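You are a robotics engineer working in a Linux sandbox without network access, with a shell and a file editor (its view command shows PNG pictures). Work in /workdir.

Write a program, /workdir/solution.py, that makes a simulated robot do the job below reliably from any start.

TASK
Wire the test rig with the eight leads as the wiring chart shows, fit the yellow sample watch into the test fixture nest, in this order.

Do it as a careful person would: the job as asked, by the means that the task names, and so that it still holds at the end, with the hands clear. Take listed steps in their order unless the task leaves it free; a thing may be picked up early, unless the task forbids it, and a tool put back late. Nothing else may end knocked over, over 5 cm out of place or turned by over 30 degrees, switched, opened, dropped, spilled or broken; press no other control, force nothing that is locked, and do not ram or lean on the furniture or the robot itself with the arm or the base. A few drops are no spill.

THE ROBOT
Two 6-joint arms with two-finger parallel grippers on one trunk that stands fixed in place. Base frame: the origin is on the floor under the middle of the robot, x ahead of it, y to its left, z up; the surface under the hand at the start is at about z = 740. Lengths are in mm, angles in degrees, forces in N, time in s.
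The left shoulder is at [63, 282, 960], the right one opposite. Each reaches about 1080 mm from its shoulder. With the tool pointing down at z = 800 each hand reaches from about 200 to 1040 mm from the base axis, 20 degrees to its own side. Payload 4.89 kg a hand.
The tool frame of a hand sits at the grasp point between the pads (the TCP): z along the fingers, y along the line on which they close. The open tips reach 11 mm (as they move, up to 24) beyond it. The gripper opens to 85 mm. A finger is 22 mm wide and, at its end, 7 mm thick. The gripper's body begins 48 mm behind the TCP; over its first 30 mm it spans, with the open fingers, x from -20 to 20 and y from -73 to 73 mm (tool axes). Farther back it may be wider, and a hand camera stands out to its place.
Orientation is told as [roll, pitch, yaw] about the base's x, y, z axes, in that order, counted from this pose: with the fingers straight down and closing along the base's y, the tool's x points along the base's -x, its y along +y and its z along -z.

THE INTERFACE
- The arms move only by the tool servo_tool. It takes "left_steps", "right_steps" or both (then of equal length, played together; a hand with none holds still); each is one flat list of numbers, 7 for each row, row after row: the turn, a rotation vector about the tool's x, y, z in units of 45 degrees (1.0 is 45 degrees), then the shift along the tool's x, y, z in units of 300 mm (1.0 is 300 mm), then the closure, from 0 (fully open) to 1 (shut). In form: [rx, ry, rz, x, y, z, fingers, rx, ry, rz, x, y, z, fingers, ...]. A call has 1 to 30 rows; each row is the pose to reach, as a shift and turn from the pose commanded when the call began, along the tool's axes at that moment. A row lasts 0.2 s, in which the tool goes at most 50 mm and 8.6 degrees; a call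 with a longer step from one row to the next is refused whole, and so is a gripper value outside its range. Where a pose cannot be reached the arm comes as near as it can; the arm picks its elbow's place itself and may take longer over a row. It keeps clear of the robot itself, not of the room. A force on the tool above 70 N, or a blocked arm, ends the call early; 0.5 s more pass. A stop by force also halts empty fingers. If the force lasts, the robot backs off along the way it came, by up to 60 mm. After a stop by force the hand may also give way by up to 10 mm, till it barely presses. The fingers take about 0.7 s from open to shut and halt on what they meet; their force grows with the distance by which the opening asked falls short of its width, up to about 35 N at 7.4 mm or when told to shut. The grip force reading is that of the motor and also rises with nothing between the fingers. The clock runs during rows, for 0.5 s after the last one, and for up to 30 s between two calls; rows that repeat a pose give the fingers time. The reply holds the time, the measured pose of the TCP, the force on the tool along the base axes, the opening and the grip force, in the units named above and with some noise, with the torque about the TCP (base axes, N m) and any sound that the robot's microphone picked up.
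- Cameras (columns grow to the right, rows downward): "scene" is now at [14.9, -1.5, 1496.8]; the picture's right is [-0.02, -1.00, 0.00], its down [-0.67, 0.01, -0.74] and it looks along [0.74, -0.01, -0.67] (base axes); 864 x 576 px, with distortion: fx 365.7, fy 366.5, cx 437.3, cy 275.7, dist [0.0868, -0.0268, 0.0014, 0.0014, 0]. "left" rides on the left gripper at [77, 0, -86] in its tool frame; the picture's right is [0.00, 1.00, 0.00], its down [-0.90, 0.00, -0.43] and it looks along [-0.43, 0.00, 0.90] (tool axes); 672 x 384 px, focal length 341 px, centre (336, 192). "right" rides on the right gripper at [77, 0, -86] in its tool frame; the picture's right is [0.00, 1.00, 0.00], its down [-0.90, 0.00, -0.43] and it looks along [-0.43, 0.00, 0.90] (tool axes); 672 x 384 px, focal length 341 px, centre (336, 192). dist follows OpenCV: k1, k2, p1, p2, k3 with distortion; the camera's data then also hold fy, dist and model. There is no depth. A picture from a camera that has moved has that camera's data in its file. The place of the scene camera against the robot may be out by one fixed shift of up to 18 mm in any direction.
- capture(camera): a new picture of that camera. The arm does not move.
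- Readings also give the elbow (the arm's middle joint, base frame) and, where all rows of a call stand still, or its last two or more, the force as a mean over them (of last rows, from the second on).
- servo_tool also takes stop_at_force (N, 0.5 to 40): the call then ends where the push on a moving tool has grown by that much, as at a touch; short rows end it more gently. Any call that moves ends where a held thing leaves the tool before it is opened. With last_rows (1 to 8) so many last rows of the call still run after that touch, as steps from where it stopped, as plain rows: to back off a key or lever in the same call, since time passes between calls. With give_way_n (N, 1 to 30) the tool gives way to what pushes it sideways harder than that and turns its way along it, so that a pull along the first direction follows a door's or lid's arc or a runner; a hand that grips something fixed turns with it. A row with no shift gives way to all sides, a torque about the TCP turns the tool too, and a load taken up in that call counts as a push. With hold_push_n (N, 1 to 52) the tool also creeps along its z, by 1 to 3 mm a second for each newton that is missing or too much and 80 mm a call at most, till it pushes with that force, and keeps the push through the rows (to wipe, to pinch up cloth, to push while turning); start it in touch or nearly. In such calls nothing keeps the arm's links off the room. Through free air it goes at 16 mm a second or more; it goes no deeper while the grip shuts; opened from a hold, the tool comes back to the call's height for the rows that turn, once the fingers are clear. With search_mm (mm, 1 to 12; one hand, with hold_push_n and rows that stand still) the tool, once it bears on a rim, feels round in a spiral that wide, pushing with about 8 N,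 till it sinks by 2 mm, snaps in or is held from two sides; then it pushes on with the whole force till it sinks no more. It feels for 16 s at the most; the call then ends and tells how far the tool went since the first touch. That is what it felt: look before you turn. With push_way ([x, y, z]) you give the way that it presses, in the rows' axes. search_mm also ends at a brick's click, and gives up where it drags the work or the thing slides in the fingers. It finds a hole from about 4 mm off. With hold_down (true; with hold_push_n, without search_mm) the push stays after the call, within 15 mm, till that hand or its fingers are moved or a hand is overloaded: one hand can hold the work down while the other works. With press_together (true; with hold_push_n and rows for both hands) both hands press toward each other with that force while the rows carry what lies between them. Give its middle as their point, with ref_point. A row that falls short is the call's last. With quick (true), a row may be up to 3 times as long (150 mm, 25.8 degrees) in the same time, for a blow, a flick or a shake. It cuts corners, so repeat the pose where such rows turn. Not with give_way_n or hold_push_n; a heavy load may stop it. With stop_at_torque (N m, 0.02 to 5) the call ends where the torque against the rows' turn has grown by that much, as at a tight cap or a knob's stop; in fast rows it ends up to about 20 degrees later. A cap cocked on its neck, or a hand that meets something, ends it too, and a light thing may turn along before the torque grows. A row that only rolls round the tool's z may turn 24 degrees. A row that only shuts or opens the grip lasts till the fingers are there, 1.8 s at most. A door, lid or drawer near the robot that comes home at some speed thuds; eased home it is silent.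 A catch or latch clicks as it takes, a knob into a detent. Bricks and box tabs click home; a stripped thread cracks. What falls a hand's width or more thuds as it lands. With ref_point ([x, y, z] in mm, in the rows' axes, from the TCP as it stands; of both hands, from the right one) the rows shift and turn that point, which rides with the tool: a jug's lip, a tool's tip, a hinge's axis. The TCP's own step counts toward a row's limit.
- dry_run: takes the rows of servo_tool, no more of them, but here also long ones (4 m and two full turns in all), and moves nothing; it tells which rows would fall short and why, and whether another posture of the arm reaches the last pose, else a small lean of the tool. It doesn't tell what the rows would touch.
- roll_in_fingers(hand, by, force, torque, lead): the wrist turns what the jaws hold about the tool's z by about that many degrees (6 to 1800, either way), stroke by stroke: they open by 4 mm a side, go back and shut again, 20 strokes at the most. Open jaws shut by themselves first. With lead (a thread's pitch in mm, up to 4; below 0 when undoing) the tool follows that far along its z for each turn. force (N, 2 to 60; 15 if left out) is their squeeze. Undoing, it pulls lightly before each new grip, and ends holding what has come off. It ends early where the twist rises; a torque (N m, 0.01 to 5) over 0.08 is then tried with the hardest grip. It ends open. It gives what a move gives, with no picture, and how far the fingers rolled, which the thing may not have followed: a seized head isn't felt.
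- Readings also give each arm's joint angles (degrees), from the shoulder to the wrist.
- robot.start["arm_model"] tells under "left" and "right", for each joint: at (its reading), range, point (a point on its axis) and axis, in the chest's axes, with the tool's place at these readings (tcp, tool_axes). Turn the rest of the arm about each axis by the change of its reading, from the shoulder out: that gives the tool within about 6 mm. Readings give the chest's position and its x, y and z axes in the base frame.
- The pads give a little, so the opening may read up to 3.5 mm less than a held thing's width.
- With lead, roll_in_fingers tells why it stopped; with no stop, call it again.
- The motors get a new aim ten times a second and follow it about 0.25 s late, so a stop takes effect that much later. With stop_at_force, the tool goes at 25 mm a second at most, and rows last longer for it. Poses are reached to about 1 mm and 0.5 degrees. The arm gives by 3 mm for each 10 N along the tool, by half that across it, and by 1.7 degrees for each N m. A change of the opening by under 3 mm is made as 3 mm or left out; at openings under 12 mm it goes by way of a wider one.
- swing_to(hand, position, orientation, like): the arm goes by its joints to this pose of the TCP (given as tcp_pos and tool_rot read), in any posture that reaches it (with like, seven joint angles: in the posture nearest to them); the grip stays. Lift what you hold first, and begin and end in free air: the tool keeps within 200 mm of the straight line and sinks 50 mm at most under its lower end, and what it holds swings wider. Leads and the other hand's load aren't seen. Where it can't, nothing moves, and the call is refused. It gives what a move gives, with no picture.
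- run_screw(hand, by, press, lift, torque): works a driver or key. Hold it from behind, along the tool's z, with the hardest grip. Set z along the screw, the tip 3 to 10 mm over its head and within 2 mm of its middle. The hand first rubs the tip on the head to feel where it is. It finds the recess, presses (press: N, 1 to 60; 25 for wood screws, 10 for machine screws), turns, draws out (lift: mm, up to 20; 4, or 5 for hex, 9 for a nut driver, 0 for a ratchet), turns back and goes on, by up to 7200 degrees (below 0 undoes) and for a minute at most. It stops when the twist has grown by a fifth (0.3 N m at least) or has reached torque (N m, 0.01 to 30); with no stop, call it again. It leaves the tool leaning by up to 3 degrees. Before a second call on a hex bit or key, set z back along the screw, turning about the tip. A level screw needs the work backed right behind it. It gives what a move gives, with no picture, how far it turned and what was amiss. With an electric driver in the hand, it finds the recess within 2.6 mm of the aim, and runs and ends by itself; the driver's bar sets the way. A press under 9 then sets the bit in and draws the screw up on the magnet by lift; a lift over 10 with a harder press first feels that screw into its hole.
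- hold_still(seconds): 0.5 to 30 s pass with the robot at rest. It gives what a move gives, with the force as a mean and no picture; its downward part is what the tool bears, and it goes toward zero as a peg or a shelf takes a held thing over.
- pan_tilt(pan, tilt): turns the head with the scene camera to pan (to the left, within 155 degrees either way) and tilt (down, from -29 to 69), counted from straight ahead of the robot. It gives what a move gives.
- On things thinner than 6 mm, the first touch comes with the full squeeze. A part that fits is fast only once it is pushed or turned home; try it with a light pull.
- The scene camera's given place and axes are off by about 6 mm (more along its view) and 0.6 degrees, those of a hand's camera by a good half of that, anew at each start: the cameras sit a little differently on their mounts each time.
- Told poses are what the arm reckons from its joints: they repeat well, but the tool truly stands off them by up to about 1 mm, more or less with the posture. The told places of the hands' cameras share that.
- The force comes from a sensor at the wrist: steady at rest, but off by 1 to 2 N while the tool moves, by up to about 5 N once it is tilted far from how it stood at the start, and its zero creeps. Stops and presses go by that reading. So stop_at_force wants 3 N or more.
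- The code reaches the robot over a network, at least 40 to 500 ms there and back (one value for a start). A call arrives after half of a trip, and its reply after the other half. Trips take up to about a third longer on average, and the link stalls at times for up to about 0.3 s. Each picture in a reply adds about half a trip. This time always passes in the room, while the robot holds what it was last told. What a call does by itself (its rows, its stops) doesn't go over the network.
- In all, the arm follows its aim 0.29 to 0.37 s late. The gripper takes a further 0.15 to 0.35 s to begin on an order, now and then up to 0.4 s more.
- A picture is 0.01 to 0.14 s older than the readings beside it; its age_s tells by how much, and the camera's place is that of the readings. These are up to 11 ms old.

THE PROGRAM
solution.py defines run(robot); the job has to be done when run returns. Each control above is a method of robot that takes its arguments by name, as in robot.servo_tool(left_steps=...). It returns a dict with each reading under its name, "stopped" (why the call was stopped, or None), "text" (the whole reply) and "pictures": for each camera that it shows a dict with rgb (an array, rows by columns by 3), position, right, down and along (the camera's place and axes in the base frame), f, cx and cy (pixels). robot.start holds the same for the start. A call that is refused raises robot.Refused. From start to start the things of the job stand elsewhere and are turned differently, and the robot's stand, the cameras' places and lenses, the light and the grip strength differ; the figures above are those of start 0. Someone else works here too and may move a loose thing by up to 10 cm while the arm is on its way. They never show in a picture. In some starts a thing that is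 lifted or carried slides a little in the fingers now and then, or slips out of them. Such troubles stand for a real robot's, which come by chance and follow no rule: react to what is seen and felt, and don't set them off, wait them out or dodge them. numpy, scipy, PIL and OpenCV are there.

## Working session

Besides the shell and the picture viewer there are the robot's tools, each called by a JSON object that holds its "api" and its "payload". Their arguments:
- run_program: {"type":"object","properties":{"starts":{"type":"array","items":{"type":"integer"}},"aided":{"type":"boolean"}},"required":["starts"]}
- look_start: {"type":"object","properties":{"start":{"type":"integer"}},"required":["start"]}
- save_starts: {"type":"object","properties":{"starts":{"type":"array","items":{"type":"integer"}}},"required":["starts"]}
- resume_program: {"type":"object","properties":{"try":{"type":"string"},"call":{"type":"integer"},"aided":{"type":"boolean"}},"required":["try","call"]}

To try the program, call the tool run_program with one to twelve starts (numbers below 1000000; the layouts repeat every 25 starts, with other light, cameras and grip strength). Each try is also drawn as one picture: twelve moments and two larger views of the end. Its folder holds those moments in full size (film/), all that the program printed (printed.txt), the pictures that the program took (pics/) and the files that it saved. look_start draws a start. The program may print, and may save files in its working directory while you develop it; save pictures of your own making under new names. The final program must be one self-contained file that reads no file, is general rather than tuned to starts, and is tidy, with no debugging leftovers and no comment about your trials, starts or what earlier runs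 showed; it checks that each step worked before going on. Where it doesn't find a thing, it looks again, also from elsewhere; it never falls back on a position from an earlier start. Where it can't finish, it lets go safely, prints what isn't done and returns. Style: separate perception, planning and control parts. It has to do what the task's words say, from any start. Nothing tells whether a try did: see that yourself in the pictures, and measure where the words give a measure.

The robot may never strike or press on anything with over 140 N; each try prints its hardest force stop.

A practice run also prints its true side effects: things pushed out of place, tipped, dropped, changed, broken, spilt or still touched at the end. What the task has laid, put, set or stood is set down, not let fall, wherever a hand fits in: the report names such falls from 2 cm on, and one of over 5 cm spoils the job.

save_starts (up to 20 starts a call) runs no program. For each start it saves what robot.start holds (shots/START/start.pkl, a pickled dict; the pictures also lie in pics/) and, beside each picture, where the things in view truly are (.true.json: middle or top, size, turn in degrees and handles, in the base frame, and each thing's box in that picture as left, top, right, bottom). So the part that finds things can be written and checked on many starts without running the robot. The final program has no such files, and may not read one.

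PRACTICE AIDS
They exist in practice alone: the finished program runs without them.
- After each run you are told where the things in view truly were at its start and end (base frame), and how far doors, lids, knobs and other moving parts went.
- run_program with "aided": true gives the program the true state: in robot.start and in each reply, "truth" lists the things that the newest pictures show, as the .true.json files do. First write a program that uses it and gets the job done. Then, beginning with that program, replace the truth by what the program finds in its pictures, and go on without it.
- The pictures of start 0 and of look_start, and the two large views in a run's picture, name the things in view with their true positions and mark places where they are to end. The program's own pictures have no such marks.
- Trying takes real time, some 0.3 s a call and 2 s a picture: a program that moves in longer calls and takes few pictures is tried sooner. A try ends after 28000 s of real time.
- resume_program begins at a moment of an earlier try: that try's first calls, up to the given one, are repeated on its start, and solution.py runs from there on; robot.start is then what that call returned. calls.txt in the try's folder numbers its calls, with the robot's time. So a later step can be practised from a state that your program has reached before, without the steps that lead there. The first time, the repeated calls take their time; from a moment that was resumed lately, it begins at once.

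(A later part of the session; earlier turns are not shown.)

```bash
cd /workdir && cat src/50_work.py src/60_job.py
```

```text
# ---------------------------------------------------------------------------
# Control: handling plugs and the watch
# ---------------------------------------------------------------------------

class Worker:
    """A calibrated arm and the things that it can do on the bench."""

    CALIBRATION = (  # place in the rig's frame, heading, lean and bank of the left hand
        (-100, 280, 70, 0, 35, 0), (-110, 160, 90, -40, 50, -20), (-60, 130, 110, -30, 50, 25),
        (-80, 140, 70, -60, 0, 25), (-80, 160, 60, 0, 0, -25), (-80, 120, 90, 60, 0, 0), (-110, 120, 90, 50, 50, 0),
    )
    POKES = ((0.0, 0.0), (0.0, 1.8), (0.0, -1.8), (1.6, 0.0), (-1.6, 0.0), (0.0, 3.6), (0.0, -3.6))

    def __init__(self, arm, rig, bench):
        self.arm, self.bench = arm, bench
        views = []
        for x, y, z, heading, lean, bank in self.CALIBRATION:
            arm.move(rig @ frame([x, y * arm.outward, z], tool_axes(heading * arm.outward, lean, bank * arm.outward)),
                     opening=FULL_OPENING)
            views.append(arm.look())
        fitted = calibrate(views, rig)
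        if fitted is None:
            raise Trouble(f"the {arm.side} camera could not be matched to the sockets")
        self.rig, arm.mount = fitted
        self.room = Room(arm.reach, self.rig, bench)
        self.held = None
        np.save(arm.side + "_cal.npy", np.array(fitted))  # log

    def picture(self):
        return Colours(self.arm.look(), self.rig)

    def survey(self, places, ahead=-188.0):
        """Pictures of the bench and the rig's front from some places along the rig."""
        pictures = []
        leftmost_first = apply(inverse(self.rig), self.arm.aim[:3, 3])[1] > np.mean(places)
        for y in sorted(places, reverse=bool(leftmost_first)):
            pose = self.rig @ frame([ahead, y, 165.0], tool_axes(0.0))
            if self.arm.reach.allows(pose):
                self.arm.cross_to(pose, FULL_OPENING)
                pictures.append(self.picture())
        return pictures

    def rise(self, opening):
        """Open the fingers, draw them off along their length and go up."""
        self.arm.move(opening=opening)
        self.held = None
        clear = self.arm.aim @ frame(-32.0 * Z)
        self.arm.move(clear, self.arm.raised(clear), step=25.0)

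    # Plugs

    def examine(self, plug, socket):
        """Look at a plug from right above; return it as now seen, with the picture."""
        grasp = plan_grasp(self.room, plug, socket)
        first = plug.heading + (grasp.twist if grasp else 0.0)
        for _ in range(2):
            poses = self.room.viewpoints(plug.place, (first, first + 12, first - 12, first + 180, 0.0), (0.0, 12.0, 25.0),
                                         165.0, 11.0)
            pose = next(poses, None)
            if pose is None:
                raise Trouble(f"there is no view of the {plug.colour} plug")
            self.arm.cross_to(pose, LOOK_OPENING)
            picture = self.picture()
            found = find_plugs(picture, self.rig, plug.colour, plug.place, 30.0)
            if not found:
                break
            seen = min(found, key=lambda other: np.linalg.norm(other.place - plug.place))
            log(" seen", seen.place, round(seen.heading), round(seen.likeness, 2), "moved", seen.place - plug.place)
            if np.linalg.norm(seen.place - plug.place) < 15.0:
                return seen, picture
            plug = seen
        raise Trouble(f"the {plug.colour} plug is not where it was")

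    def take(self, plug, grasp, first_picture):
        """Grip and lift a plug."""
        arm = self.arm
        hover = shifted(grasp.tool(plug.pose), 40.0 * Z)
        arm.travel(shifted(hover, max(arm.aim[2, 3] - hover[2, 3], 0.0) * Z), hover, opening=grasp.opening, pause=1)
        fitted = refit_plug([first_picture, self.picture()], plug)
        if fitted is None:
            raise Trouble(f"the {plug.colour} plug has moved")
        bench_height = self.room.bench_height(fitted.place)
        height = fitted.place[2] - PLUG_RADIUS - bench_height
        flat = height < 1.8 and abs(fitted.pose[2, 0]) < 0.07
        log(" fit", fitted.place - plug.place, "height", round(height, 1), "pitch", round(np.degrees(fitted.pose[2, 0]), 1), round(fitted.likeness, 2))
        pose = frame(fitted.place - height * Z, turn(Z, fitted.heading)) if flat else fitted.pose
        tool = grasp.tool(pose)
        if not arm.reach.allows(tool, 3.0):
            raise Trouble(f"the {plug.colour} plug lies out of reach")
        arm.settle(shifted(tool, 18.0 * Z))
        contact, touched = arm.touch_down(shifted(tool, -2.4 * Z * (flat and not grasp.shallow)))
        tips = lowest_tip(contact, grasp.opening) - bench_height
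        log(" down", touched, "tips", round(tips, 1), arm.pose[:3, 3] - tool[:3, 3])
        if touched and tips > height + 5.5:
            raise Trouble(f"the fingers came down on something beside the {plug.colour} plug")
        if flat and touched and tips < 1.6:
            pose = shifted(pose, tips * Z)
        arm.move(opening=0.0)
        log(" width", arm.opening, arm.load)
        if abs(arm.opening - 2 * PLUG_RADIUS) > 1.2:
            raise Trouble(f"the fingers did not close on the {plug.colour} plug")
        self.held = Plug(plug.colour, grip_of(arm.pose, pose), 1.0)
        self.carry(shifted(arm.aim, LIFT * Z))

    def carry(self, *goals):
        """Move with a plug in hand, gently, since its cord may be caught."""
        self.arm.travel(*goals, guard=9.0)
        if not self.arm.holds():
            raise Trouble(f"the {self.held.colour} plug slipped out of the fingers")

    def bring(self, socket):
        """Turn the held plug to the rig where its cord has slack, and bring it before a socket."""
        arm, goal = self.arm, at_socket(self.rig, socket, self.held.pose, 68.0, up=30.0)
        start = shifted(arm.aim, min(goal[0, 3] - arm.aim[0, 3], 0.0) * X)
        turned = goal
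        for other in set(CHART[self.held.colour]) & set(self.bench.gaps):
            way = (goal - start)[:3, 3]
            share = (apply(self.rig, socket_place(other) - 60.0 * X) - start[:3, 3]) @ way / max(way @ way, 1.0)
            turned = frame(start[:3, 3] + np.clip(share + 0.15, 0.0, 1.0) * way, goal[:3, :3])
        self.carry(start, turned, goal)

    def check_grip(self):
        """Measure how the plug sits in the fingers."""
        pose, edged = held_plug(self.picture(), self.held.colour, self.held.pose)
        slip = (inverse(self.held.pose) @ pose)[:3, 3]
        log(" held", self.held.pose[:3, 3], "slip", slip, turn_between(self.held.pose, pose), round(edged, 2))
        if edged > 0.45:
            self.held.pose = self.held.pose @ frame([slip[0], 0.0, 0.0])

    def gap_at(self, socket):
        return -apply(inverse(self.rig) @ self.arm.pose, self.held.place)[0] - PLUG_HALF

    def insert(self, socket):
        """Feel the pin into its socket and push till it snaps home; return the gap that is left."""
        arm, pin = self.arm, PIN[self.held.colour]

        def pose(gap, offset=(0.0, 0.0)):
            return at_socket(self.rig, socket, self.held.pose, gap, *offset)

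        self.carry(pose(pin + 14.0, (0.0, 14.0)), pose(pin + 12.0))
        self.picture()  # log
        for offset in self.POKES:
            arm.settle(pose(pin + 3.5, offset), step=6.0)
            arm.move(pose(pin - 6.5, offset), step=2.5, pause=1, loaded=True)
            depth = pin - self.gap_at(socket)
            log(" poke", offset, "depth", round(depth, 1), "load", arm.load, "off", (arm.pose - arm.aim)[1:3, 3])
            if depth > 1.6:
                break
            arm.move(pose(pin + 3.5, offset), step=6.0)
        else:
            raise Trouble(f"the {self.held.colour} plug found no way into {socket}")
        for beyond in (5.0, 8.0, 11.0):
            arm.move(pose(-beyond, offset), step=2.5, pause=1, loaded=True)
            log(" push", beyond, "gap", round(self.gap_at(socket), 1), "load", arm.load, "off", (arm.pose - arm.aim)[1:3, 3])
            snapped = "snap" in arm.heard
            if snapped:
                break
        gap = 0.0 if snapped else max(self.gap_at(socket), 2 * HOME_GAP)
        arm.move(arm.pose, step=4.0)
        self.rise(24.0)
        return gap

    def press_home(self, socket, gap):
        """Push a plug that stands out of its socket by its shoulder; return the gap that is left."""
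        arm = self.arm
        for lean in (6.0, 12.0, 20.0):
            tool = Grasp(0.0, lean, -PLUG_HALF - FINGER_HALF - 1.0).tool(np.eye(4))
            grip = inverse(shifted(tool, 2.0 * Z))
            if arm.reach.allows(at_socket(self.rig, socket, grip, -16.0)):
                break
        start = at_socket(self.rig, socket, grip, gap + 5.0)
        arm.cross_to(shifted(start, 25.0 * Z), 22.0)
        if arm.touch_down(start)[1]:
            raise Trouble(f"the fingers find no room behind the plug in {socket}")
        arm.move(opening=9.0)
        for beyond in (6.0, 10.0, 14.0):
            arm.move(at_socket(self.rig, socket, grip, -beyond), step=2.5, pause=1, loaded=True)
            gap = -apply(inverse(self.rig) @ arm.pose @ grip, np.zeros(3))[0] - PLUG_HALF
            log(" shoulder", beyond, "gap", round(gap, 1), arm.load)
            if "snap" in arm.heard:
                gap = 0.0
                break
        arm.move(at_socket(self.rig, socket, grip, gap + 4.0), step=6.0)
        self.rise(22.0)
        return gap

    def lay_down(self):
        """Lay the held plug on a free part of the bench, if it can be with its pin to the rig."""
        arm, now = self.arm, self.arm.aim @ self.held.pose
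        near, heading = now[:3, 3], heading_of(now[:3, 0])
        tool = free_spot(self.room, self.bench, self.held.colour, self.held.pose, near, (0.0, heading, 90.0, -90.0))
        if tool is None:
            tool = shifted(arm.aim, [min(self.rig[0, 3] - 110.0 - near[0], 0.0), 0.0,
                                     self.room.bench_height(near) + PLUG_RADIUS - near[2]])
        log(" lay", tool[:3, 3])
        back = shifted(arm.aim, [min(self.rig[0, 3] - 80.0 - near[0], 0.0), 0.0, tool[2, 3] + LIFT - arm.aim[2, 3]])
        try:
            self.carry(back, shifted(tool, LIFT * Z), shifted(tool, 18.0 * Z))
        except Trouble:
            tool = frame([*arm.aim[:2, 3], tool[2, 3]], arm.aim[:3, :3])
        arm.touch_down(shifted(tool, -1.0 * Z), 4.0)
        self.rise(26.0)

    def plug_in(self, plug, socket, direct):
        """Take a plug into its socket, or lay it where that can be done; return the gap, or None."""
        plug, picture = self.examine(plug, socket)
        grasp = plan_grasp(self.room, plug, socket, Clutter(picture, plug), direct)
        log(" grasp", grasp)
        if grasp is None:
            raise Trouble(f"there is no grasp of the {plug.colour} plug")
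        self.take(plug, grasp, picture)
        if not grasp.direct:
            self.lay_down()
            return None
        self.bring(socket)
        self.check_grip()
        return self.insert(socket)

    def let_go(self):
        """Get the hand empty and up after a step that failed."""
        if self.held is not None and self.held.colour in CHART and self.arm.holds():
            self.lay_down()
        elif self.arm.aim[2, 3] < self.arm.SAFE_HEIGHT - 1.0:
            self.rise(max(self.arm.opening + 8.0, 22.0))
        self.held = None

    # The watch

    def watch_in_view(self, picture):
        return find_watch(picture, self.rig, WATCH_TOPS)

    def examine_watch(self, watch):
        """Look at the watch from two directions; return its pose, or None where it has gone."""
        pictures, sightings = [], []
        for leans in ((0.0, 10.0, 20.0, 30.0), (30.0, 40.0, 50.0)):
            headings = (0.0, -25.0, 25.0) if not pictures else (40.0, 25.0, -40.0, 0.0)
            pose = next(self.room.viewpoints(watch[:3, 3], headings, leans, 175.0, 12.0), None)
            if pose is None:
                return None
            self.arm.cross_to(pose, LOOK_OPENING)
            pictures.append(self.picture())
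            sightings.append(self.watch_in_view(pictures[-1]))
            if sightings[-1] is None:
                return None
            watch = sightings[0]
        watch = place_watch(pictures, sightings)
        log(" watch at", None if watch is None else (apply(inverse(self.rig), watch[:3, 3]), round(heading_of(watch[:3, 0]))))
        return watch

    def nest_watch(self, watch):
        """Take the watch and set it down in the nest."""
        arm, plan = self.arm, plan_watch(self.room, watch)
        if plan is None:
            raise Trouble("the watch cannot be taken where it lies")
        tool, grip, nested = plan
        arm.cross_to(shifted(tool, 35.0 * Z), WATCH_OPENING)
        arm.settle(shifted(tool, 15.0 * Z))
        contact, touched = arm.touch_down(tool, 4.0)
        log(" watch down", touched, (contact - tool)[:3, 3])
        if contact[2, 3] > tool[2, 3] + 3.0:
            raise Trouble("the fingers came down on something beside the watch")
        arm.move(opening=WATCH_SIZE[1] - 5.0, pause=3)
        log(" watch width", arm.opening)
        if not arm.holds():
            raise Trouble("the fingers did not close on the watch")
        over = shifted(nested, 22.0 * Z)
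        before = shifted(over, -110.0 * X)
        start = frame([min(tool[0, 3], before[0, 3]), tool[1, 3], tool[2, 3] + 30.0], tool[:3, :3])
        arm.travel(shifted(tool, 30.0 * Z), start, frame([*start[:2, 3], over[2, 3]], over[:3, :3]), before, step=25.0)
        self.picture()  # log
        arm.travel(over, step=20.0)
        if not arm.holds():
            raise Trouble("the watch slipped out of the fingers")
        arm.settle(shifted(nested, 9.0 * Z))
        contact, touched = arm.touch_down(shifted(nested, -3.0 * Z), 5.0)
        log(" watch set", touched, (contact - nested)[:3, 3])
        self.rise(WATCH_OPENING)


# ---------------------------------------------------------------------------
# The job
# ---------------------------------------------------------------------------

class Job:
    STEPS = 60
    VIEWS = {"left": (0.0, 130.0, 260.0, 390.0, 520.0), "right": (0.0, -130.0, -260.0, -390.0)}

    def __init__(self, robot):
        self.robot = robot
        self.arms = {side: Arm(robot, side) for side in ("left", "right")}
        self.bench = Bench()
        self.workers = {}
        self.active = None
        self.failures = Counter()
        self.nested = False

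    def park(self, side):
        arm = self.arms[side]
        arm.cross_to(frame([520.0, arm.outward * 430.0, 1000.0], tool_axes(0.0)), FULL_OPENING)

    def use(self, side):
        """Give the bench to one arm."""
        if self.active != side:
            self.park("left" if side == "right" else "right")
            self.active = side
        return self.workers.get(side)

    def prepare(self):
        views = [View(self.robot.start["pictures"][side], np.eye(4), arm.pose, arm.opening)
                 for side, arm in self.arms.items()]
        rig = find_rig(views)
        if rig is None:
            raise Trouble("the rig was not found")
        for side in ("right", "left"):
            self.use(side)
            self.workers[side] = Worker(self.arms[side], rig, self.bench)
            self.survey(side)

    def survey(self, side, around=None):
        """Look over an arm's half of the bench, or only round some places."""
        worker = self.use(side)
        places = self.VIEWS[side]
        if around is not None:
            ys = [apply(inverse(worker.rig), place)[1] for place in around]
            places = [y for y in {*self.VIEWS["left"], *self.VIEWS["right"]} if min(ys) - 110.0 < y < max(ys) + 110.0]
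        pictures = worker.survey(sorted(places))
        if side == "left" and (around is None or self.bench.watch is None):
            sightings = [worker.watch_in_view(picture) for picture in pictures[::-1]]
            self.bench.watch = next((pose for pose in sightings if pose is not None), None)
        self.bench.update(pictures, worker.rig)
        log("survey", side, " ".join(f"{p.colour[:3]}({p.place[0]:.0f},{p.place[1]:.0f},{p.heading:.0f})" for p in self.bench.loose),
            "gaps", {k: round(v, 1) for k, v in self.bench.gaps.items() if v > 1}, len(self.bench.gaps), "hidden", self.bench.hidden)

    def survey_all(self):
        for side in sorted(self.arms, key=lambda side: side != self.active):
            self.survey(side)

    def nearest_side(self, socket):
        return "left" if apply(self.workers["left"].rig, socket_place(socket))[1] > 0 else "right"

    def step(self):
        """Do the next thing that the wiring needs; tell whether there was one."""
        bench = self.bench
        short = [socket for socket in bench.short_sockets() if self.failures[socket] < 3]
        if short:
            socket = short[0]
            self.failures[socket] += 1
            log("PRESS", socket)
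            bench.gaps[socket] = self.use(self.nearest_side(socket)).press_home(socket, bench.gaps[socket])
            if bench.gaps[socket] <= HOME_GAP:
                bench.tried_home.add(socket)
            return True
        choice = next_plug(bench, {side: worker.room for side, worker in self.workers.items()}, self.active, self.failures)
        if choice is None:
            return False
        side, plug, socket = choice
        log("PLUG", plug.colour, plug.place, round(plug.heading), "->", socket, side)
        worker = self.use(side)
        around = [other.place for other in bench.loose if other.colour == plug.colour]
        around.append(apply(worker.rig, socket_place(socket)))
        bench.forget(plug)
        try:
            gap = worker.plug_in(plug, socket, direct=True)
        except Trouble as trouble:
            log("TROUBLE", trouble)
            print("trouble:", trouble)  # log
            self.failures[plug.colour] += 1
            worker.let_go()
            gap = None
        if gap is not None:
            bench.gaps[socket] = gap
            if gap == 0.0:
                bench.tried_home.add(socket)
        if gap is None or not bench.open_sockets(plug.colour):
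            self.survey(side, around)
        return True

    def wire(self):
        checked = False
        for _ in range(self.STEPS):
            try:
                if self.step():
                    checked = False
                    continue
            except Trouble as trouble:
                log("TROUBLE", trouble)
                self.workers[self.active].let_go()
                continue
            if checked:
                break
            self.survey_all()
            checked = True

    def fit_watch(self):
        worker = self.use("left")
        for _ in range(6):
            watch = None if self.bench.watch is None else worker.examine_watch(self.bench.watch)
            if watch is None:
                self.survey("left")
                continue
            self.bench.watch = watch
            self.nested = is_nested(worker.rig, watch)
            if self.nested:
                return
            try:
                worker.nest_watch(watch)
                self.bench.watch = worker.rig @ frame(NEST + WATCH_SIZE[2] * Z)
            except Trouble as trouble:
                log("TROUBLE", trouble)
                worker.let_go()

    def finish(self):
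        if self.active in self.workers:
            self.workers[self.active].let_go()
        if self.active:
            self.park(self.active)

    def undone(self):
        things = [f"the {colour} lead is not home in {socket}" for socket, colour in LEAD_OF.items()
                  if self.bench.gaps.get(socket, np.inf) > HOME_GAP]
        return things + ["the watch is not in its nest"] * (not self.nested)


def run(robot):
    job = Job(robot)
    try:
        job.prepare()
        job.wire()
        if job.bench.wired():
            job.fit_watch()
    except (Trouble, robot.Refused) as trouble:
        print("Stopped:", trouble)
    try:
        job.finish()
    except (Trouble, robot.Refused) as trouble:
        print("The hand could not be put away:", trouble)
    undone = job.undone()
    print("Not done: " + "; ".join(undone) if undone else "All eight leads are wired and the watch is in its nest.")
```

```bash
cd /workdir && cut -c1-260 runs/008_start25/log.txt | grep -v '  pic' | head -220
```

```text
  54 survey right bla(657,43,179) bla(657,87,179) ora(799,130,-176) ora(795,174,-176) blu(680,-213,167) blu(689,-170,167) whi(690,-36,177) whi(692,7,177) gre(788,-379,174) gre(783,-423,174) pur(774,-57,177) pur(776,-13,177) gaps {} 0 hidden set()
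 112 watch 0.82
 113 watch 0.99
 113 watch 0.97
 113 watch 0.5
 114 watch 0.5
 118 survey left red(754,372,174) red(749,329,173) bla(658,87,179) bla(657,43,179) yel(676,370,178) yel(675,326,178) ora(799,131,-177) ora(796,175,-176) blu(680,-212,167) blu(690,-169,167) whi(691,-36,177) whi(693,7,178) gre(788,-379,174) gre(783,-423,174) pur
 119 PLUG orange [798.6 131.2 747.1] -177 -> meter out left
 144  seen [797.5 131.  747.1] -176 0.97 moved [-1.1 -0.2  0. ]
 144  grasp Grasp(twist=0.0, lean=4.0, along=-3.0, opening=24.0, shallow=False, direct=True, cost=0.2)
 148  fit [-0.2  0.1 -1. ] height -1.0 pitch 0.9 0.91
 158  down True tips -0.3 [-0.5 -0.3 -0.1]
 161  width 13.9 [0. 0. 0.]
 207  held [-2.5 -0.  19.2] slip [0.3 0.3 0.1] [-0.  -0.9 -0.1] 0.68
 232  poke (0.0, 0.0) depth 3.9 load [-8.4  0.9  0.5] off [-0.2 -0.3]
 237    heard: snap
 237  push 5.0 gap 0.3 load [-15.4   2.    1.2] off [-0.1  0. ]
 245 PLUG orange [796.  174.9 747.1] -176 -> fixture bat+ left
 254  seen [776.9 199.4 747.1] -122 0.98 moved [-19.1  24.5   0. ]
 258  seen [777.  199.6 747.1] -122 0.98 moved [0.1 0.2 0. ]
 258  grasp Grasp(twist=0.0, lean=4.0, along=-3.0, opening=24.0, shallow=False, direct=True, cost=0.2)
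 262  fit [ 0.   0.  -0.1] height -0.1 pitch -1.5 0.95
 267   STOP stopped in row 11 (left hand): the force on the tool changed by as much as was asked; the  [779.9 203.5 764.7] [-0.6  0.7 -0.1]
 269  down True tips -0.2 [ 0.5  0.3 -0.1]
 272  width 13.9 [0. 0. 0.]
 306  held [-3.5 -0.  19.1] slip [-0.   0.4 -0. ] [-0.  -0.2  0.2] 0.85
 331  poke (0.0, 0.0) depth 3.7 load [-9.8  0.9  1.8] off [-0.1 -0.2]
 335    heard: snap
 335  push 5.0 gap 0.4 load [-18.9   2.    3.7] off [-0.  0.]
 348 seating meter out 0.97 -1.1
 348 seating fixture bat+ 0.95 -1.0
 349 survey left red(755,372,174) red(749,328,175) bla(658,88,179) bla(657,44,179) yel(676,369,178) yel(675,325,178) blu(680,-212,167) blu(690,-169,167) whi(693,7,178) whi(691,-37,178) gre(788,-379,174) gre(783,-423,174) pur(775,-56,177) pur(777,-12,177) gaps 
 349 PLUG red [754.5 371.7 747.1] 174 -> meter in left
 361  seen [753.5 372.4 747.1] 173 0.97 moved [-1.   0.7 -0. ]
 361  grasp Grasp(twist=0.0, lean=4.0, along=-6.0, opening=21.0, shallow=False, direct=True, cost=1.57)
 364  fit [-0.2  0.1 -0.9] height -0.9 pitch 2.2 0.92
 372   STOP stopped in row 11 (left hand): the force on the tool changed by as much as was asked; the  [760.4 371.5 767. ] [-0.5  0.3  1.6]
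 376  down True tips 2.0 [-0.1 -0.1  1.4]
 381  width 13.9 [0. 0. 0.]
 428  held [-5.7 -0.  20.7] slip [-0.2  0.5 -0.1] [-0.   0.2  0.2] 0.73
 464  poke (0.0, 0.0) depth 3.8 load [-8.1  0.4  2.2] off [-0.1  0.2]
 472    heard: snap
 472  push 5.0 gap 0.5 load [-18.8   1.3   5. ] off [-0.1  0.3]
 492 PLUG red [749.5 328.3 747.1] 175 -> supply + left
 503  seen [741.3 316.  747.1] 146 0.96 moved [ -8.2 -12.2   0. ]
 503  grasp Grasp(twist=0.0, lean=4.0, along=-3.0, opening=24.0, shallow=False, direct=True, cost=0.2)
 507  fit [0.5 0.2 2.4] height 2.4 pitch -13.9 0.93
 511  down False tips 3.4 [-0.2  0.2  0.1]
 514  width 13.6 [0. 0. 0.]
 564  held [-2.8  0.  19.5] slip [ 0.1  0.4 -0. ] [-0.   0.1  0.2] 0.76
 594  poke (0.0, 0.0) depth 3.8 load [-6.2 -0.1  0.4] off [-0.2 -0.4]
 599    heard: snap
 599  push 5.0 gap -0.1 load [-16.1   0.8   2.4] off [ 0.1 -0.2]
 617 seating supply + 0.98 -1.3
 617 seating meter in 0.62 0.4
 617 seating meter out 0.96 -1.0
 618 survey left bla(658,88,179) bla(657,44,179) yel(675,326,178) yel(676,370,178) blu(680,-212,167) blu(690,-169,167) whi(693,7,178) whi(691,-37,178) gre(788,-379,174) gre(783,-423,174) pur(775,-56,177) pur(777,-12,177) gaps {} 4 hidden set()
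 618 PLUG white [690.8 -36.7 747.1] 178 -> fixture clk left
 631  seen [689.4 -36.1 747.1] 177 0.95 moved [-1.4  0.7 -0. ]
 631  grasp Grasp(twist=0.0, lean=8.0, along=-3.0, opening=24.0, shallow=False, direct=True, cost=0.4)
 633  fit [-0.2 -0.  -0.6] height -0.6 pitch -0.3 0.88
 643  down True tips -0.3 [ 0.5  0.2 -0.3]
 646  width 13.9 [0. 0. 0.]
 683  held [-3.3  0.  20.1] slip [0.6 0.2 0. ] [-0.  -0.4 -0.6] 0.33
 709  poke (0.0, 0.0) depth 5.5 load [-3.5  0.6  0.2] off [-0.3 -0.3]
 716    heard: snap
 716  push 5.0 gap -0.3 load [-14.3  -0.1   1.1] off [-0.  -0.1]
 724 PLUG white [693.1   7.5 747.1] 178 -> logger clk right
 732   astray [0.9 0.2 2.3] [0.2 0.  0.6]
 743  seen [691.9   7.8 746.6] 178 0.94 moved [-1.3  0.3 -0.5]
 744  grasp Grasp(twist=0.0, lean=4.0, along=-3.0, opening=24.0, shallow=False, direct=True, cost=0.2)
 746  fit [-0.4  0.1 -0.8] height -0.8 pitch 5.3 0.9
 751  down False tips 0.5 [-0.  -0.1  0.3]
 754  width 13.9 [0. 0. 0.]
 824  held [-3.  -0.  20.5] slip [ 0.7 -0.2 -0.1] [ 0.   0.3 -0.2] 0.55
 855  poke (0.0, 0.0) depth 5.0 load [-5.4  0.5  2.3] off [0.2 0.8]
 862    heard: snap
 862  push 5.0 gap -0.4 load [-13.9   0.4   1.5] off [ 0.3 -0.6]
 881 seating logger clk 0.96 0.1
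 881 seating fixture clk 0.93 -0.9
 883 survey right bla(657,43,179) bla(657,87,179) yel(675,326,178) yel(676,370,178) blu(680,-213,167) blu(689,-171,167) gre(783,-422,174) gre(788,-379,174) pur(771,-62,157) pur(766,-33,150) gaps {} 6 hidden set()
 883 PLUG purple [765.7 -32.9 746.7] 150 -> tester in right
 896  seen [764.8 -32.2 746.7] 149 0.98 moved [-0.9  0.8  0. ]
 896  grasp Grasp(twist=0.0, lean=0.0, along=9.0, opening=24.0, shallow=False, direct=False, cost=18.08)
 899  fit [-0.1 -0.1 -0.2] height -0.2 pitch 0.4 0.93
 907  down True tips -0.3 [ 0.1 -0.3 -0.2]
 910  width 13.9 [0. 0. 0.]
 923  lay [792.7  -5.6 764.7]
 995 seating logger clk 0.91 0.5
 995 seating fixture clk 0.86 -0.8
 997 survey right bla(657,43,179) bla(657,87,179) yel(675,326,178) yel(676,370,178) blu(689,-170,167) blu(679,-213,167) gre(783,-422,174) gre(787,-379,174) pur(784,-6,31) pur(754,-41,163) gaps {} 6 hidden set()
 997 PLUG purple [754.3 -41.4 746.7] 163 -> fixture spk right
1009  seen [753.4 -40.9 746.7] 163 0.83 moved [-0.9  0.6 -0. ]
1009  grasp Grasp(twist=0.0, lean=4.0, along=-9.0, opening=24.0, shallow=False, direct=True, cost=0.74)
1013  fit [-0.2  0.1 -1.2] height -1.2 pitch 2.2 0.8
1024  down False tips 0.1 [ 0.4 -0.4 -0.8]
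1032  width 13.6 [0. 0. 0.]
1046   astray [-0.2  0.4 -2. ] [ 0.8  0.3 -5.6]
1076  held [-9.4 -0.  18.8] slip [ 0.6  0.2 -0. ] [ 0.  -0.4 -0.2] 0.65
1114  poke (0.0, 0.0) depth 4.6 load [-4.6 -0.2  0.4] off [-0.1 -0.3]
1124    heard: snap
1124  push 5.0 gap -0.6 load [-14.5   0.2   2.4] off [ 0.4 -0.1]
1141 PLUG purple [783.7  -6.  746.7] 31 -> tester in right
1146 TROUBLE the purple plug is not where it was
1163 seating logger clk 0.91 0.6
1163 seating fixture clk 0.91 -0.6
1163 seating fixture spk 0.73 -1.4
1166 survey right bla(657,43,179) bla(657,87,179) yel(675,326,178) yel(676,370,178) blu(679,-213,167) blu(689,-170,167) gre(787,-379,174) gre(783,-422,174) pur(869,-91,154) gaps {} 7 hidden set()
1166 PLUG green [ 787.5 -378.5  747.1] 174 -> tester out right
1178  seen [ 787.3 -378.4  747.1] 174 0.97 moved [-0.1  0.1 -0. ]
1178  grasp Grasp(twist=8.0, lean=4.0, along=-3.0, opening=24.0, shallow=False, direct=True, cost=0.52)
1181  fit [-0.4 -0.  -2. ] height -2.0 pitch 0.9 0.93
1191  down True tips -0.5 [-0.4  0.4 -0.7]
1194  width 13.9 [0. 0. 0.]
1229  held [-1.8 -0.  18.8] slip [ 0.2  0.  -0. ] [ 0.  -0.4 -0.1] 0.85
1261  poke (0.0, 0.0) depth 4.8 load [-6.3 -2.9  0.9] off [-0.2 -0.5]
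1268    heard: snap
1268  push 5.0 gap -0.5 load [-15.3  -3.9   2.1] off [-0.5 -0.3]
1278 PLUG green [ 782.9 -422.2  747.2] 174 -> fixture mic right
1292  seen [ 745.4 -418.3  747.2] -134 0.81 moved [-37.5   3.8  -0. ]
1297  seen [ 742.2 -421.3  747.2] -135 0.97 moved [-3.2 -3.   0. ]
1297  grasp Grasp(twist=0.0, lean=4.0, along=-3.0, opening=24.0, shallow=False, direct=True, cost=0.2)
1301  fit [-0.4 -0.1 -1.3] height -1.3 pitch 1.5 0.95
1311  down True tips -0.6 [ 0.1  0.2 -0.7]
1314  width 13.9 [0. 0. 0.]
1390  held [-3.2  0.  19.1] slip [ 0.4 -0.  -0. ] [ 0.  -0.5  0.2] 0.9
1423  poke (0.0, 0.0) depth 4.6 load [-4.2  0.5 -1.2] off [ 0.2 -0.2]
1430    heard: snap
1430  push 5.0 gap 0.0 load [-14.9  -0.2   0.6] off [0.6 0.1]
1453 seating logger clk 0.96 0.0
1453 seating fixture clk 0.89 -0.6
1453 seating tester out 0.96 -1.0
1453 seating fixture mic 0.98 -0.5
1453 seating fixture spk 0.75 -0.9
1455 survey right bla(657,43,179) bla(657,87,179) yel(675,326,178) yel(676,370,178) blu(680,-213,167) blu(689,-170,167) pur(873,-92,155) gaps {} 9 hidden set()
1455 PLUG blue [ 689.4 -170.5  746.9] 167 -> logger data right
1470  seen [ 688.7 -170.1  746.9] 167 0.98 moved [-0.7  0.4 -0. ]
1470  grasp Grasp(twist=0.0, lean=4.0, along=-3.0, opening=24.0, shallow=False, direct=True, cost=0.2)
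1473  fit [-0.3  0.1 -1.6] height -1.6 pitch 0.7 0.93
1479   STOP stopped in row 11 (right hand): the force on the tool changed by as much as was asked; the [ 692.9 -170.9  764.4] [-0.3 -0.1  1.2]
1480  down True tips -0.2 [ 0.4  0.  -0.3]
1482  width 13.9 [0. 0. 0.]
1518  held [-3.5  0.  19. ] slip [ 0.  0. -0.] [ 0.  -0.7  0.2] 0.88
1548  poke (0.0, 0.0) depth 5.2 load [-4.1  0.4  1.2] off [ 0.3 -0.7]
1555    heard: snap
1555  push 5.0 gap -0.4 load [-13.2   0.9   2.5] off [ 0.3 -0.1]
1563 PLUG blue [ 679.7 -213.4  746.9] 167 -> fixture data right
1573  seen [ 679.1 -214.7  746.9] 168 0.98 moved [-0.6 -1.3 -0. ]
1573  grasp Grasp(twist=0.0, lean=12.0, along=-3.0, opening=24.0, shallow=False, direct=True, cost=0.6000000000000001)
1576  fit [-0.1 -0.  -0.7] height -0.7 pitch 1.3 0.92
1582  down False tips -0.2 [ 0.1 -0.5 -1.1]
1585  width 13.9 [0. 0. 0.]
1665  held [-3.1 -0.  20.2] slip [ 1.7 -0.2  0. ] [ 0.  -1.1 -0.2] 0.78
1712  poke (0.0, 0.0) depth 5.1 load [-4.1 -0.3 -1.9] off [ 0.  -2.3]
1719  push 5.0 gap 2.7 load [-21.7  -3.2   1.4] off [ 0.5 -1.7]
1722  push 8.0 gap 0.2 load [-22.1  -3.8   0.9] off [ 0.4 -1.7]
1725    heard: snap
1725  push 11.0 gap -1.2 load [-28.4  -5.2   2.2] off [ 0.4 -1.4]
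1746 seating logger data 0.88 -1.2
1746 seating fixture data 0.98 -0.9
1746 seating logger clk 0.96 0.2
1746 seating fixture clk 0.91 -0.3
1746 seating tester out 0.96 -0.6
1746 seating fixture mic 0.98 -0.8
1746 seating fixture spk 0.8 -1.2
1747 survey right bla(657,43,179) bla(657,87,179) yel(675,326,178) yel(676,370,178) gaps {} 11 hidden set()
1747 PLUG yellow [674.5 326.  747.1] 178 -> supply 5 V left
1762  seen [674.2 325.7 747.1] 178 0.97 moved [-0.4 -0.2 -0. ]
1762  grasp Grasp(twist=-4.0, lean=4.0, along=-3.0, opening=24.0, shallow=False, direct=True, cost=0.36)
1764  fit [-0.1  0.1 -0.5] height -0.5 pitch -0.3 0.93
1770  down False tips -0.3 [ 0.1 -0.2 -1.3]
1773  width 13.9 [0. 0. 0.]
1808  held [-3.2  0.  18.1] slip [-0.1  0.5 -0. ] [-0.  -0.3  0.5] 0.69
1830  poke (0.0, 0.0) depth 3.6 load [-9.6 -1.4  2.3] off [-0.3  0.2]
1835    heard: snap
1835  push 5.0 gap 0.6 load [-19.7  -1.4   4.4] off [-0.   0.2]
1843 PLUG yellow [676.1 369.7 747.1] 178 -> fixture chg left
1853  seen [663.3 360.7 747.1] 158 0.97 moved [-12.7  -8.9  -0. ]
1856  seen [663.7 360.4 747.1] 158 0.97 moved [ 0.3 -0.3 -0. ]
1856  grasp Grasp(twist=0.0, lean=4.0, along=-3.0, opening=24.0, shallow=False, direct=True, cost=0.2)
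1860  fit [-0.2  0.  -0.7] height -0.8 pitch 0.9 0.92
1867  down True tips -0.2 [-0.2  0.4  0.3]
1869  width 13.6 [0. 0. 0.]
1936  held [-2.6  0.  19.5] slip [3.8 0.1 0.1] [-0.  -0.8  0.7] 0.85
1960  poke (0.0, 0.0) depth 4.2 load [-6.5 -0.1 -2.1] off [-0.4 -2. ]
1967    heard: snap
1967  push 5.0 gap -1.0 load [-11.    0.7  -2. ] off [-0.3 -1.9]
1989 seating supply + 0.98 -1.3
1989 seating meter in 0.76 0.2
1989 seating supply 5 V 0.98 -1.1
1989 seating fixture chg 0.98 0.0
1989 seating meter out 0.98 -1.1
1989 seating fixture bat+ 0.95 -1.0
1989 seating fixture data 0.98 -0.7
1989 seating fixture clk 0.94 -0.6
1991 survey left bla(657,87,179) bla(657,43,179) pur(876,-100,139) gaps {} 13 hidden set()
1991 PLUG black [657.4  87.2 747.1] 179 -> fixture bat- left
2005  seen [657.3  87.4 747.1] 179 0.92 moved [-0.1  0.2 -0. ]
2005  grasp Grasp(twist=0.0, lean=4.0, along=-12.0, opening=24.0, shallow=False, direct=True, cost=1.01)
2007  fit [-0.2 -0.  -0.8] height -0.8 pitch 1.7 0.97
2017  down True tips -0.4 [-0.3 -0.1 -0.5]
2019  width 13.9 [0. 0. 0.]
2055  held [-11.7  -0.   19.5] slip [ 0.6  0.6 -0.1] [ 0.  -0.1 -0.3] 0.9
2100  poke (0.0, 0.0) depth 4.1 load [-8.2  1.2  1.7] off [-0.1 -0.1]
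2106    heard: snap
2106  push 5.0 gap -0.2 load [-14.2   0.3   2.6] off [-0.1  0.1]
2113 PLUG black [656.9  43.2 747.1] 179 -> supply - left
2122  seen [662.   49.4 747.1] -156 0.92 moved [ 5.1  6.2 -0. ]
2122  grasp Grasp(twist=0.0, lean=4.0, along=-3.0, opening=24.0, shallow=False, direct=True, cost=0.2)
2125  fit [-0.2  0.  -0.7] height -0.7 pitch -0.1 0.97
2135  down True tips -0.4 [-0.1 -0.2 -0. ]
2137  width 13.6 [0. 0. 0.]
2204  held [-2.7 -0.  19.1] slip [ 0.8  0.1 -0. ] [ 0.  -0.2 -0.1] 0.85
2236  poke (0.0, 0.0) depth 4.1 load [-7.6  2.3  1.6] off [-0.4 -0.6]
2242    heard: snap
2242  push 5.0 gap 0.2 load [-14.9   1.3   3.4] off [-0.  0.]
2266 seating supply + 0.98 -1.3
2266 seating meter in 0.76 0.1
2266 seating supply - 0.99 -1.0
2266 seating fixture bat- 0.98 -1.1
```

View /workdir/runs/008_start25/film.png

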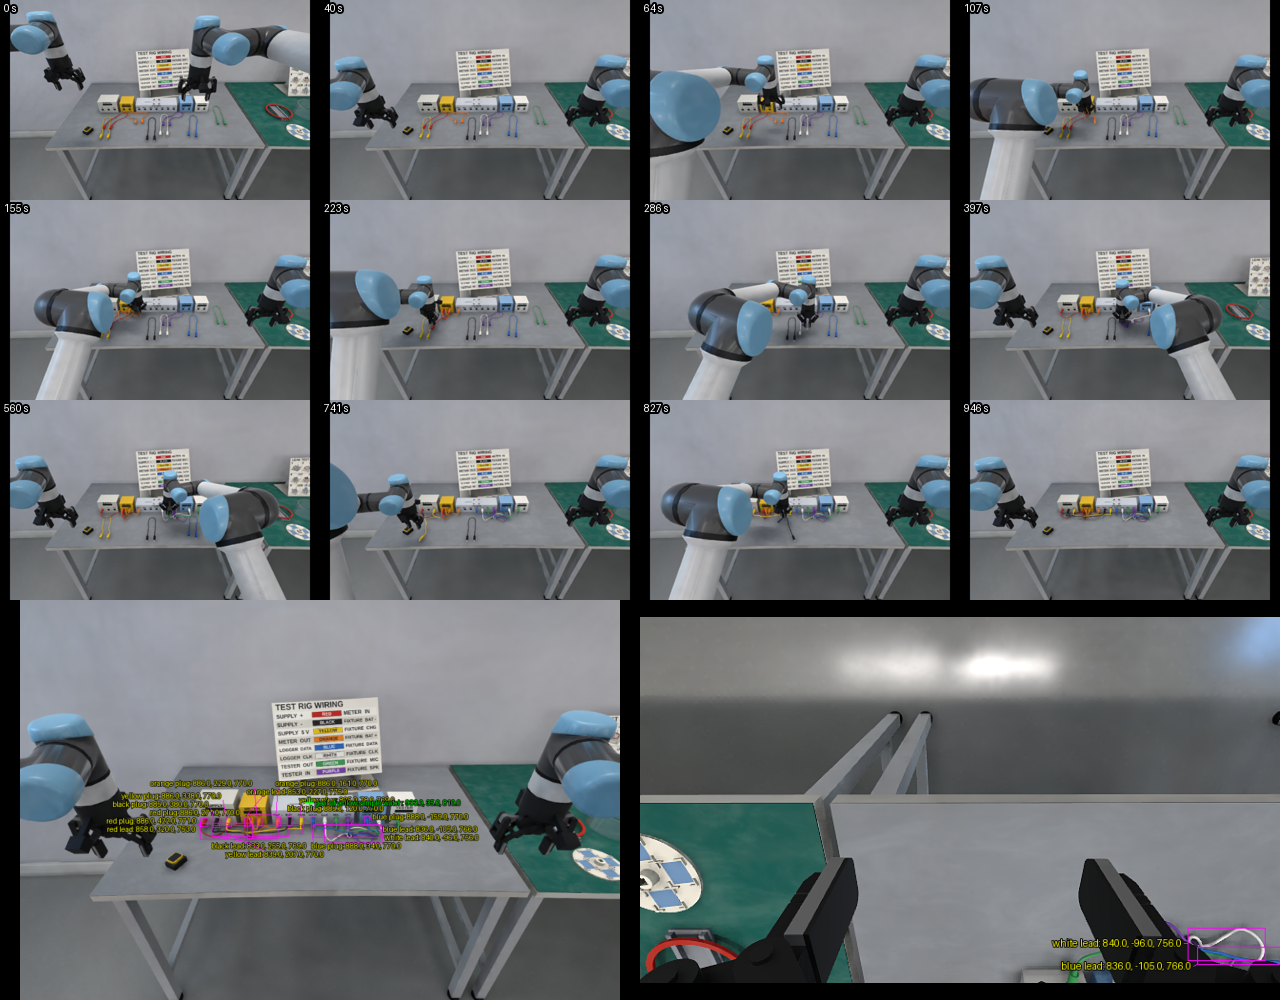

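```bash
cd /workdir && cut -c1-260 runs/008_start25/log.txt | grep -v '  pic' | grep -v seating | tail -12; grep -n '  pic\|PLUG\|survey' runs/008_start25/log.txt | cut -c1-80 | awk '/  pic/{n++; print n": "$0; next}{print}' | sed -n '58,100p'; ls runs/008_start25/pics | grep png | sed -n '1,8p'; ls runs/008_start25/pics | grep -c png; cat dev/mont.py
```

```text
2236  poke (0.0, 0.0) depth 4.1 load [-7.6  2.3  1.6] off [-0.4 -0.6]
2242    heard: snap
2242  push 5.0 gap 0.2 load [-14.9   1.3   3.4] off [-0.  0.]
2266 survey left pur(875,-99,140) gaps {} 15 hidden set()
2285 watch 0.82
2285 watch 0.96
2286 watch 0.5
2286 watch 0.5
2287 watch 0.5
2288 survey left pur(876,-100,139) gaps {} 15 hidden set()
2308 survey right  gaps {} 15 hidden set()
2313   astray [-2.1  0.6  0.1] [0.1 0.5 0.9]
48: 117: 743   pic r [648.3   9.  822.8] 45.3
49: 120: 746   pic r [695.7   7.7 805.4] 23.9
50: 124: 824   pic r [ 814.6 -200.5  820.3] 13.9
51: 126: 836   pic r [ 854.5 -201.8  790.6] 13.9
52: 130: 874   pic r [ 711.1 -225.   934.3] 85.2
53: 131: 877   pic r [712.9 -94.9 935.2] 85.2
54: 132: 881   pic r [712.5  34.5 934.7] 85.2
135: 883 survey right bla(657,43,179) bla(657,87,179) yel(675,326,178) yel(676,3
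136: 883 PLUG purple [765.7 -32.9 746.7] 150 -> tester in right
55: 137: 896   pic r [726.7 -11.1 822.7] 45.3
56: 140: 899   pic r [757.2 -27.3 804.9] 24.5
57: 145: 984   pic r [712.3  35.4 934.7] 84.9
58: 146: 988   pic r [711.6 -95.6 935.5] 84.9
59: 147: 991   pic r [ 712.  -226.   935.1] 84.9
60: 148: 995   pic r [ 711.8 -354.9  934.7] 84.9
151: 997 survey right bla(657,43,179) bla(657,87,179) yel(675,326,178) yel(676,3
152: 997 PLUG purple [754.3 -41.4 746.7] 163 -> fixture spk right
61: 153:1009   pic r [709.6 -27.5 823.3] 45.0
62: 156:1012   pic r [763.1 -44.2 805.2] 23.9
63: 161:1076   pic r [807.6 -91.5 817.8] 13.9
64: 163:1096   pic r [848.3 -91.8 788.4] 13.9
167:1141 PLUG purple [783.7  -6.  746.7] 31 -> tester in right
65: 168:1146   pic r [823.8  17.5 822.4] 45.3
66: 170:1153   pic r [712.2  33.9 935.6] 85.2
67: 171:1156   pic r [711.5 -95.5 934.8] 85.2
68: 172:1160   pic r [ 710.8 -225.1  935.1] 85.2
69: 173:1163   pic r [ 711.3 -355.3  934.5] 85.2
177:1166 survey right bla(657,43,179) bla(657,87,179) yel(675,326,178) yel(676,3
178:1166 PLUG green [ 787.5 -378.5  747.1] 174 -> tester out right
70: 179:1178   pic r [ 741.8 -379.9  823. ] 45.3
71: 182:1181   pic r [ 791.7 -378.8  806.1] 24.5
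72: 186:1229   pic r [ 814.6 -267.8  818.4] 13.9
73: 188:1244   pic r [ 856.  -269.7  789.2] 13.9
192:1278 PLUG green [ 782.9 -422.2  747.2] 174 -> fixture mic right
74: 193:1292   pic r [ 737.7 -421.3  823.7] 45.3
75: 195:1296   pic r [ 700.  -417.   823.1] 45.3
76: 198:1301   pic r [ 744.9 -418.   806.5] 24.5
77: 202:1390   pic r [813.6 -49.4 818.9] 13.9
78: 204:1404   pic r [855.  -50.3 788.5] 13.9
79: 208:1442   pic r [711.2  34.6 933.6] 85.2
80: 209:1446   pic r [711.7 -95.3 934.8] 85.2
81: 210:1449   pic r [ 711.6 -225.3  935.1] 85.2
82: 211:1452   pic r [ 710.8 -355.6  935.1] 85.2
000_left.png
000_right.png
000_scene.png
004_right.png
006_right.png
008_right.png
011_right.png
013_right.png
130
import sys, cv2, numpy as np, os
out=sys.argv[1]; cols=int(sys.argv[2]); sc=float(sys.argv[3]); fs=sys.argv[4:]
ims=[]
for f in fs:
    im=cv2.imread(f)
    if 'scene' not in f and 'film' not in f and '/pics/' in f: im=np.ascontiguousarray(im[::-1,::-1])
    im=cv2.resize(im,None,fx=sc,fy=sc,interpolation=cv2.INTER_CUBIC if sc>=1 else cv2.INTER_AREA)
    cv2.putText(im,os.path.basename(f)[:-4],(5,im.shape[0]-8),0,0.5,(0,255,255),1)
    ims.append(im)
h=max(i.shape[0] for i in ims); w=max(i.shape[1] for i in ims)
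ims=[cv2.copyMakeBorder(i,0,h-i.shape[0],0,w-i.shape[1],0) for i in ims]
while len(ims)%cols: ims.append(np.zeros_like(ims[0]))
cv2.imwrite(out,np.vstack([np.hstack(ims[i:i+cols]) for i in range(0,len(ims),cols)]))
```

```bash
cd /workdir && ls runs/008_start25/pics/*.png | grep -v 000_ > tmp/l.txt; python3 dev/mont.py tmp/m.png 2 1 $(sed -n '35p;40p;45p;54p;55p;57p;61p;67p' tmp/l.txt); sed -n '35p;40p;45p;54p;55p;57p;61p;67p' tmp/l.txt
```

```text
runs/008_start25/pics/125_left.png
runs/008_start25/pics/157_left.png
runs/008_start25/pics/177_left.png
runs/008_start25/pics/229_right.png
runs/008_start25/pics/232_right.png
runs/008_start25/pics/247_right.png
runs/008_start25/pics/256_right.png
runs/008_start25/pics/281_right.png
```

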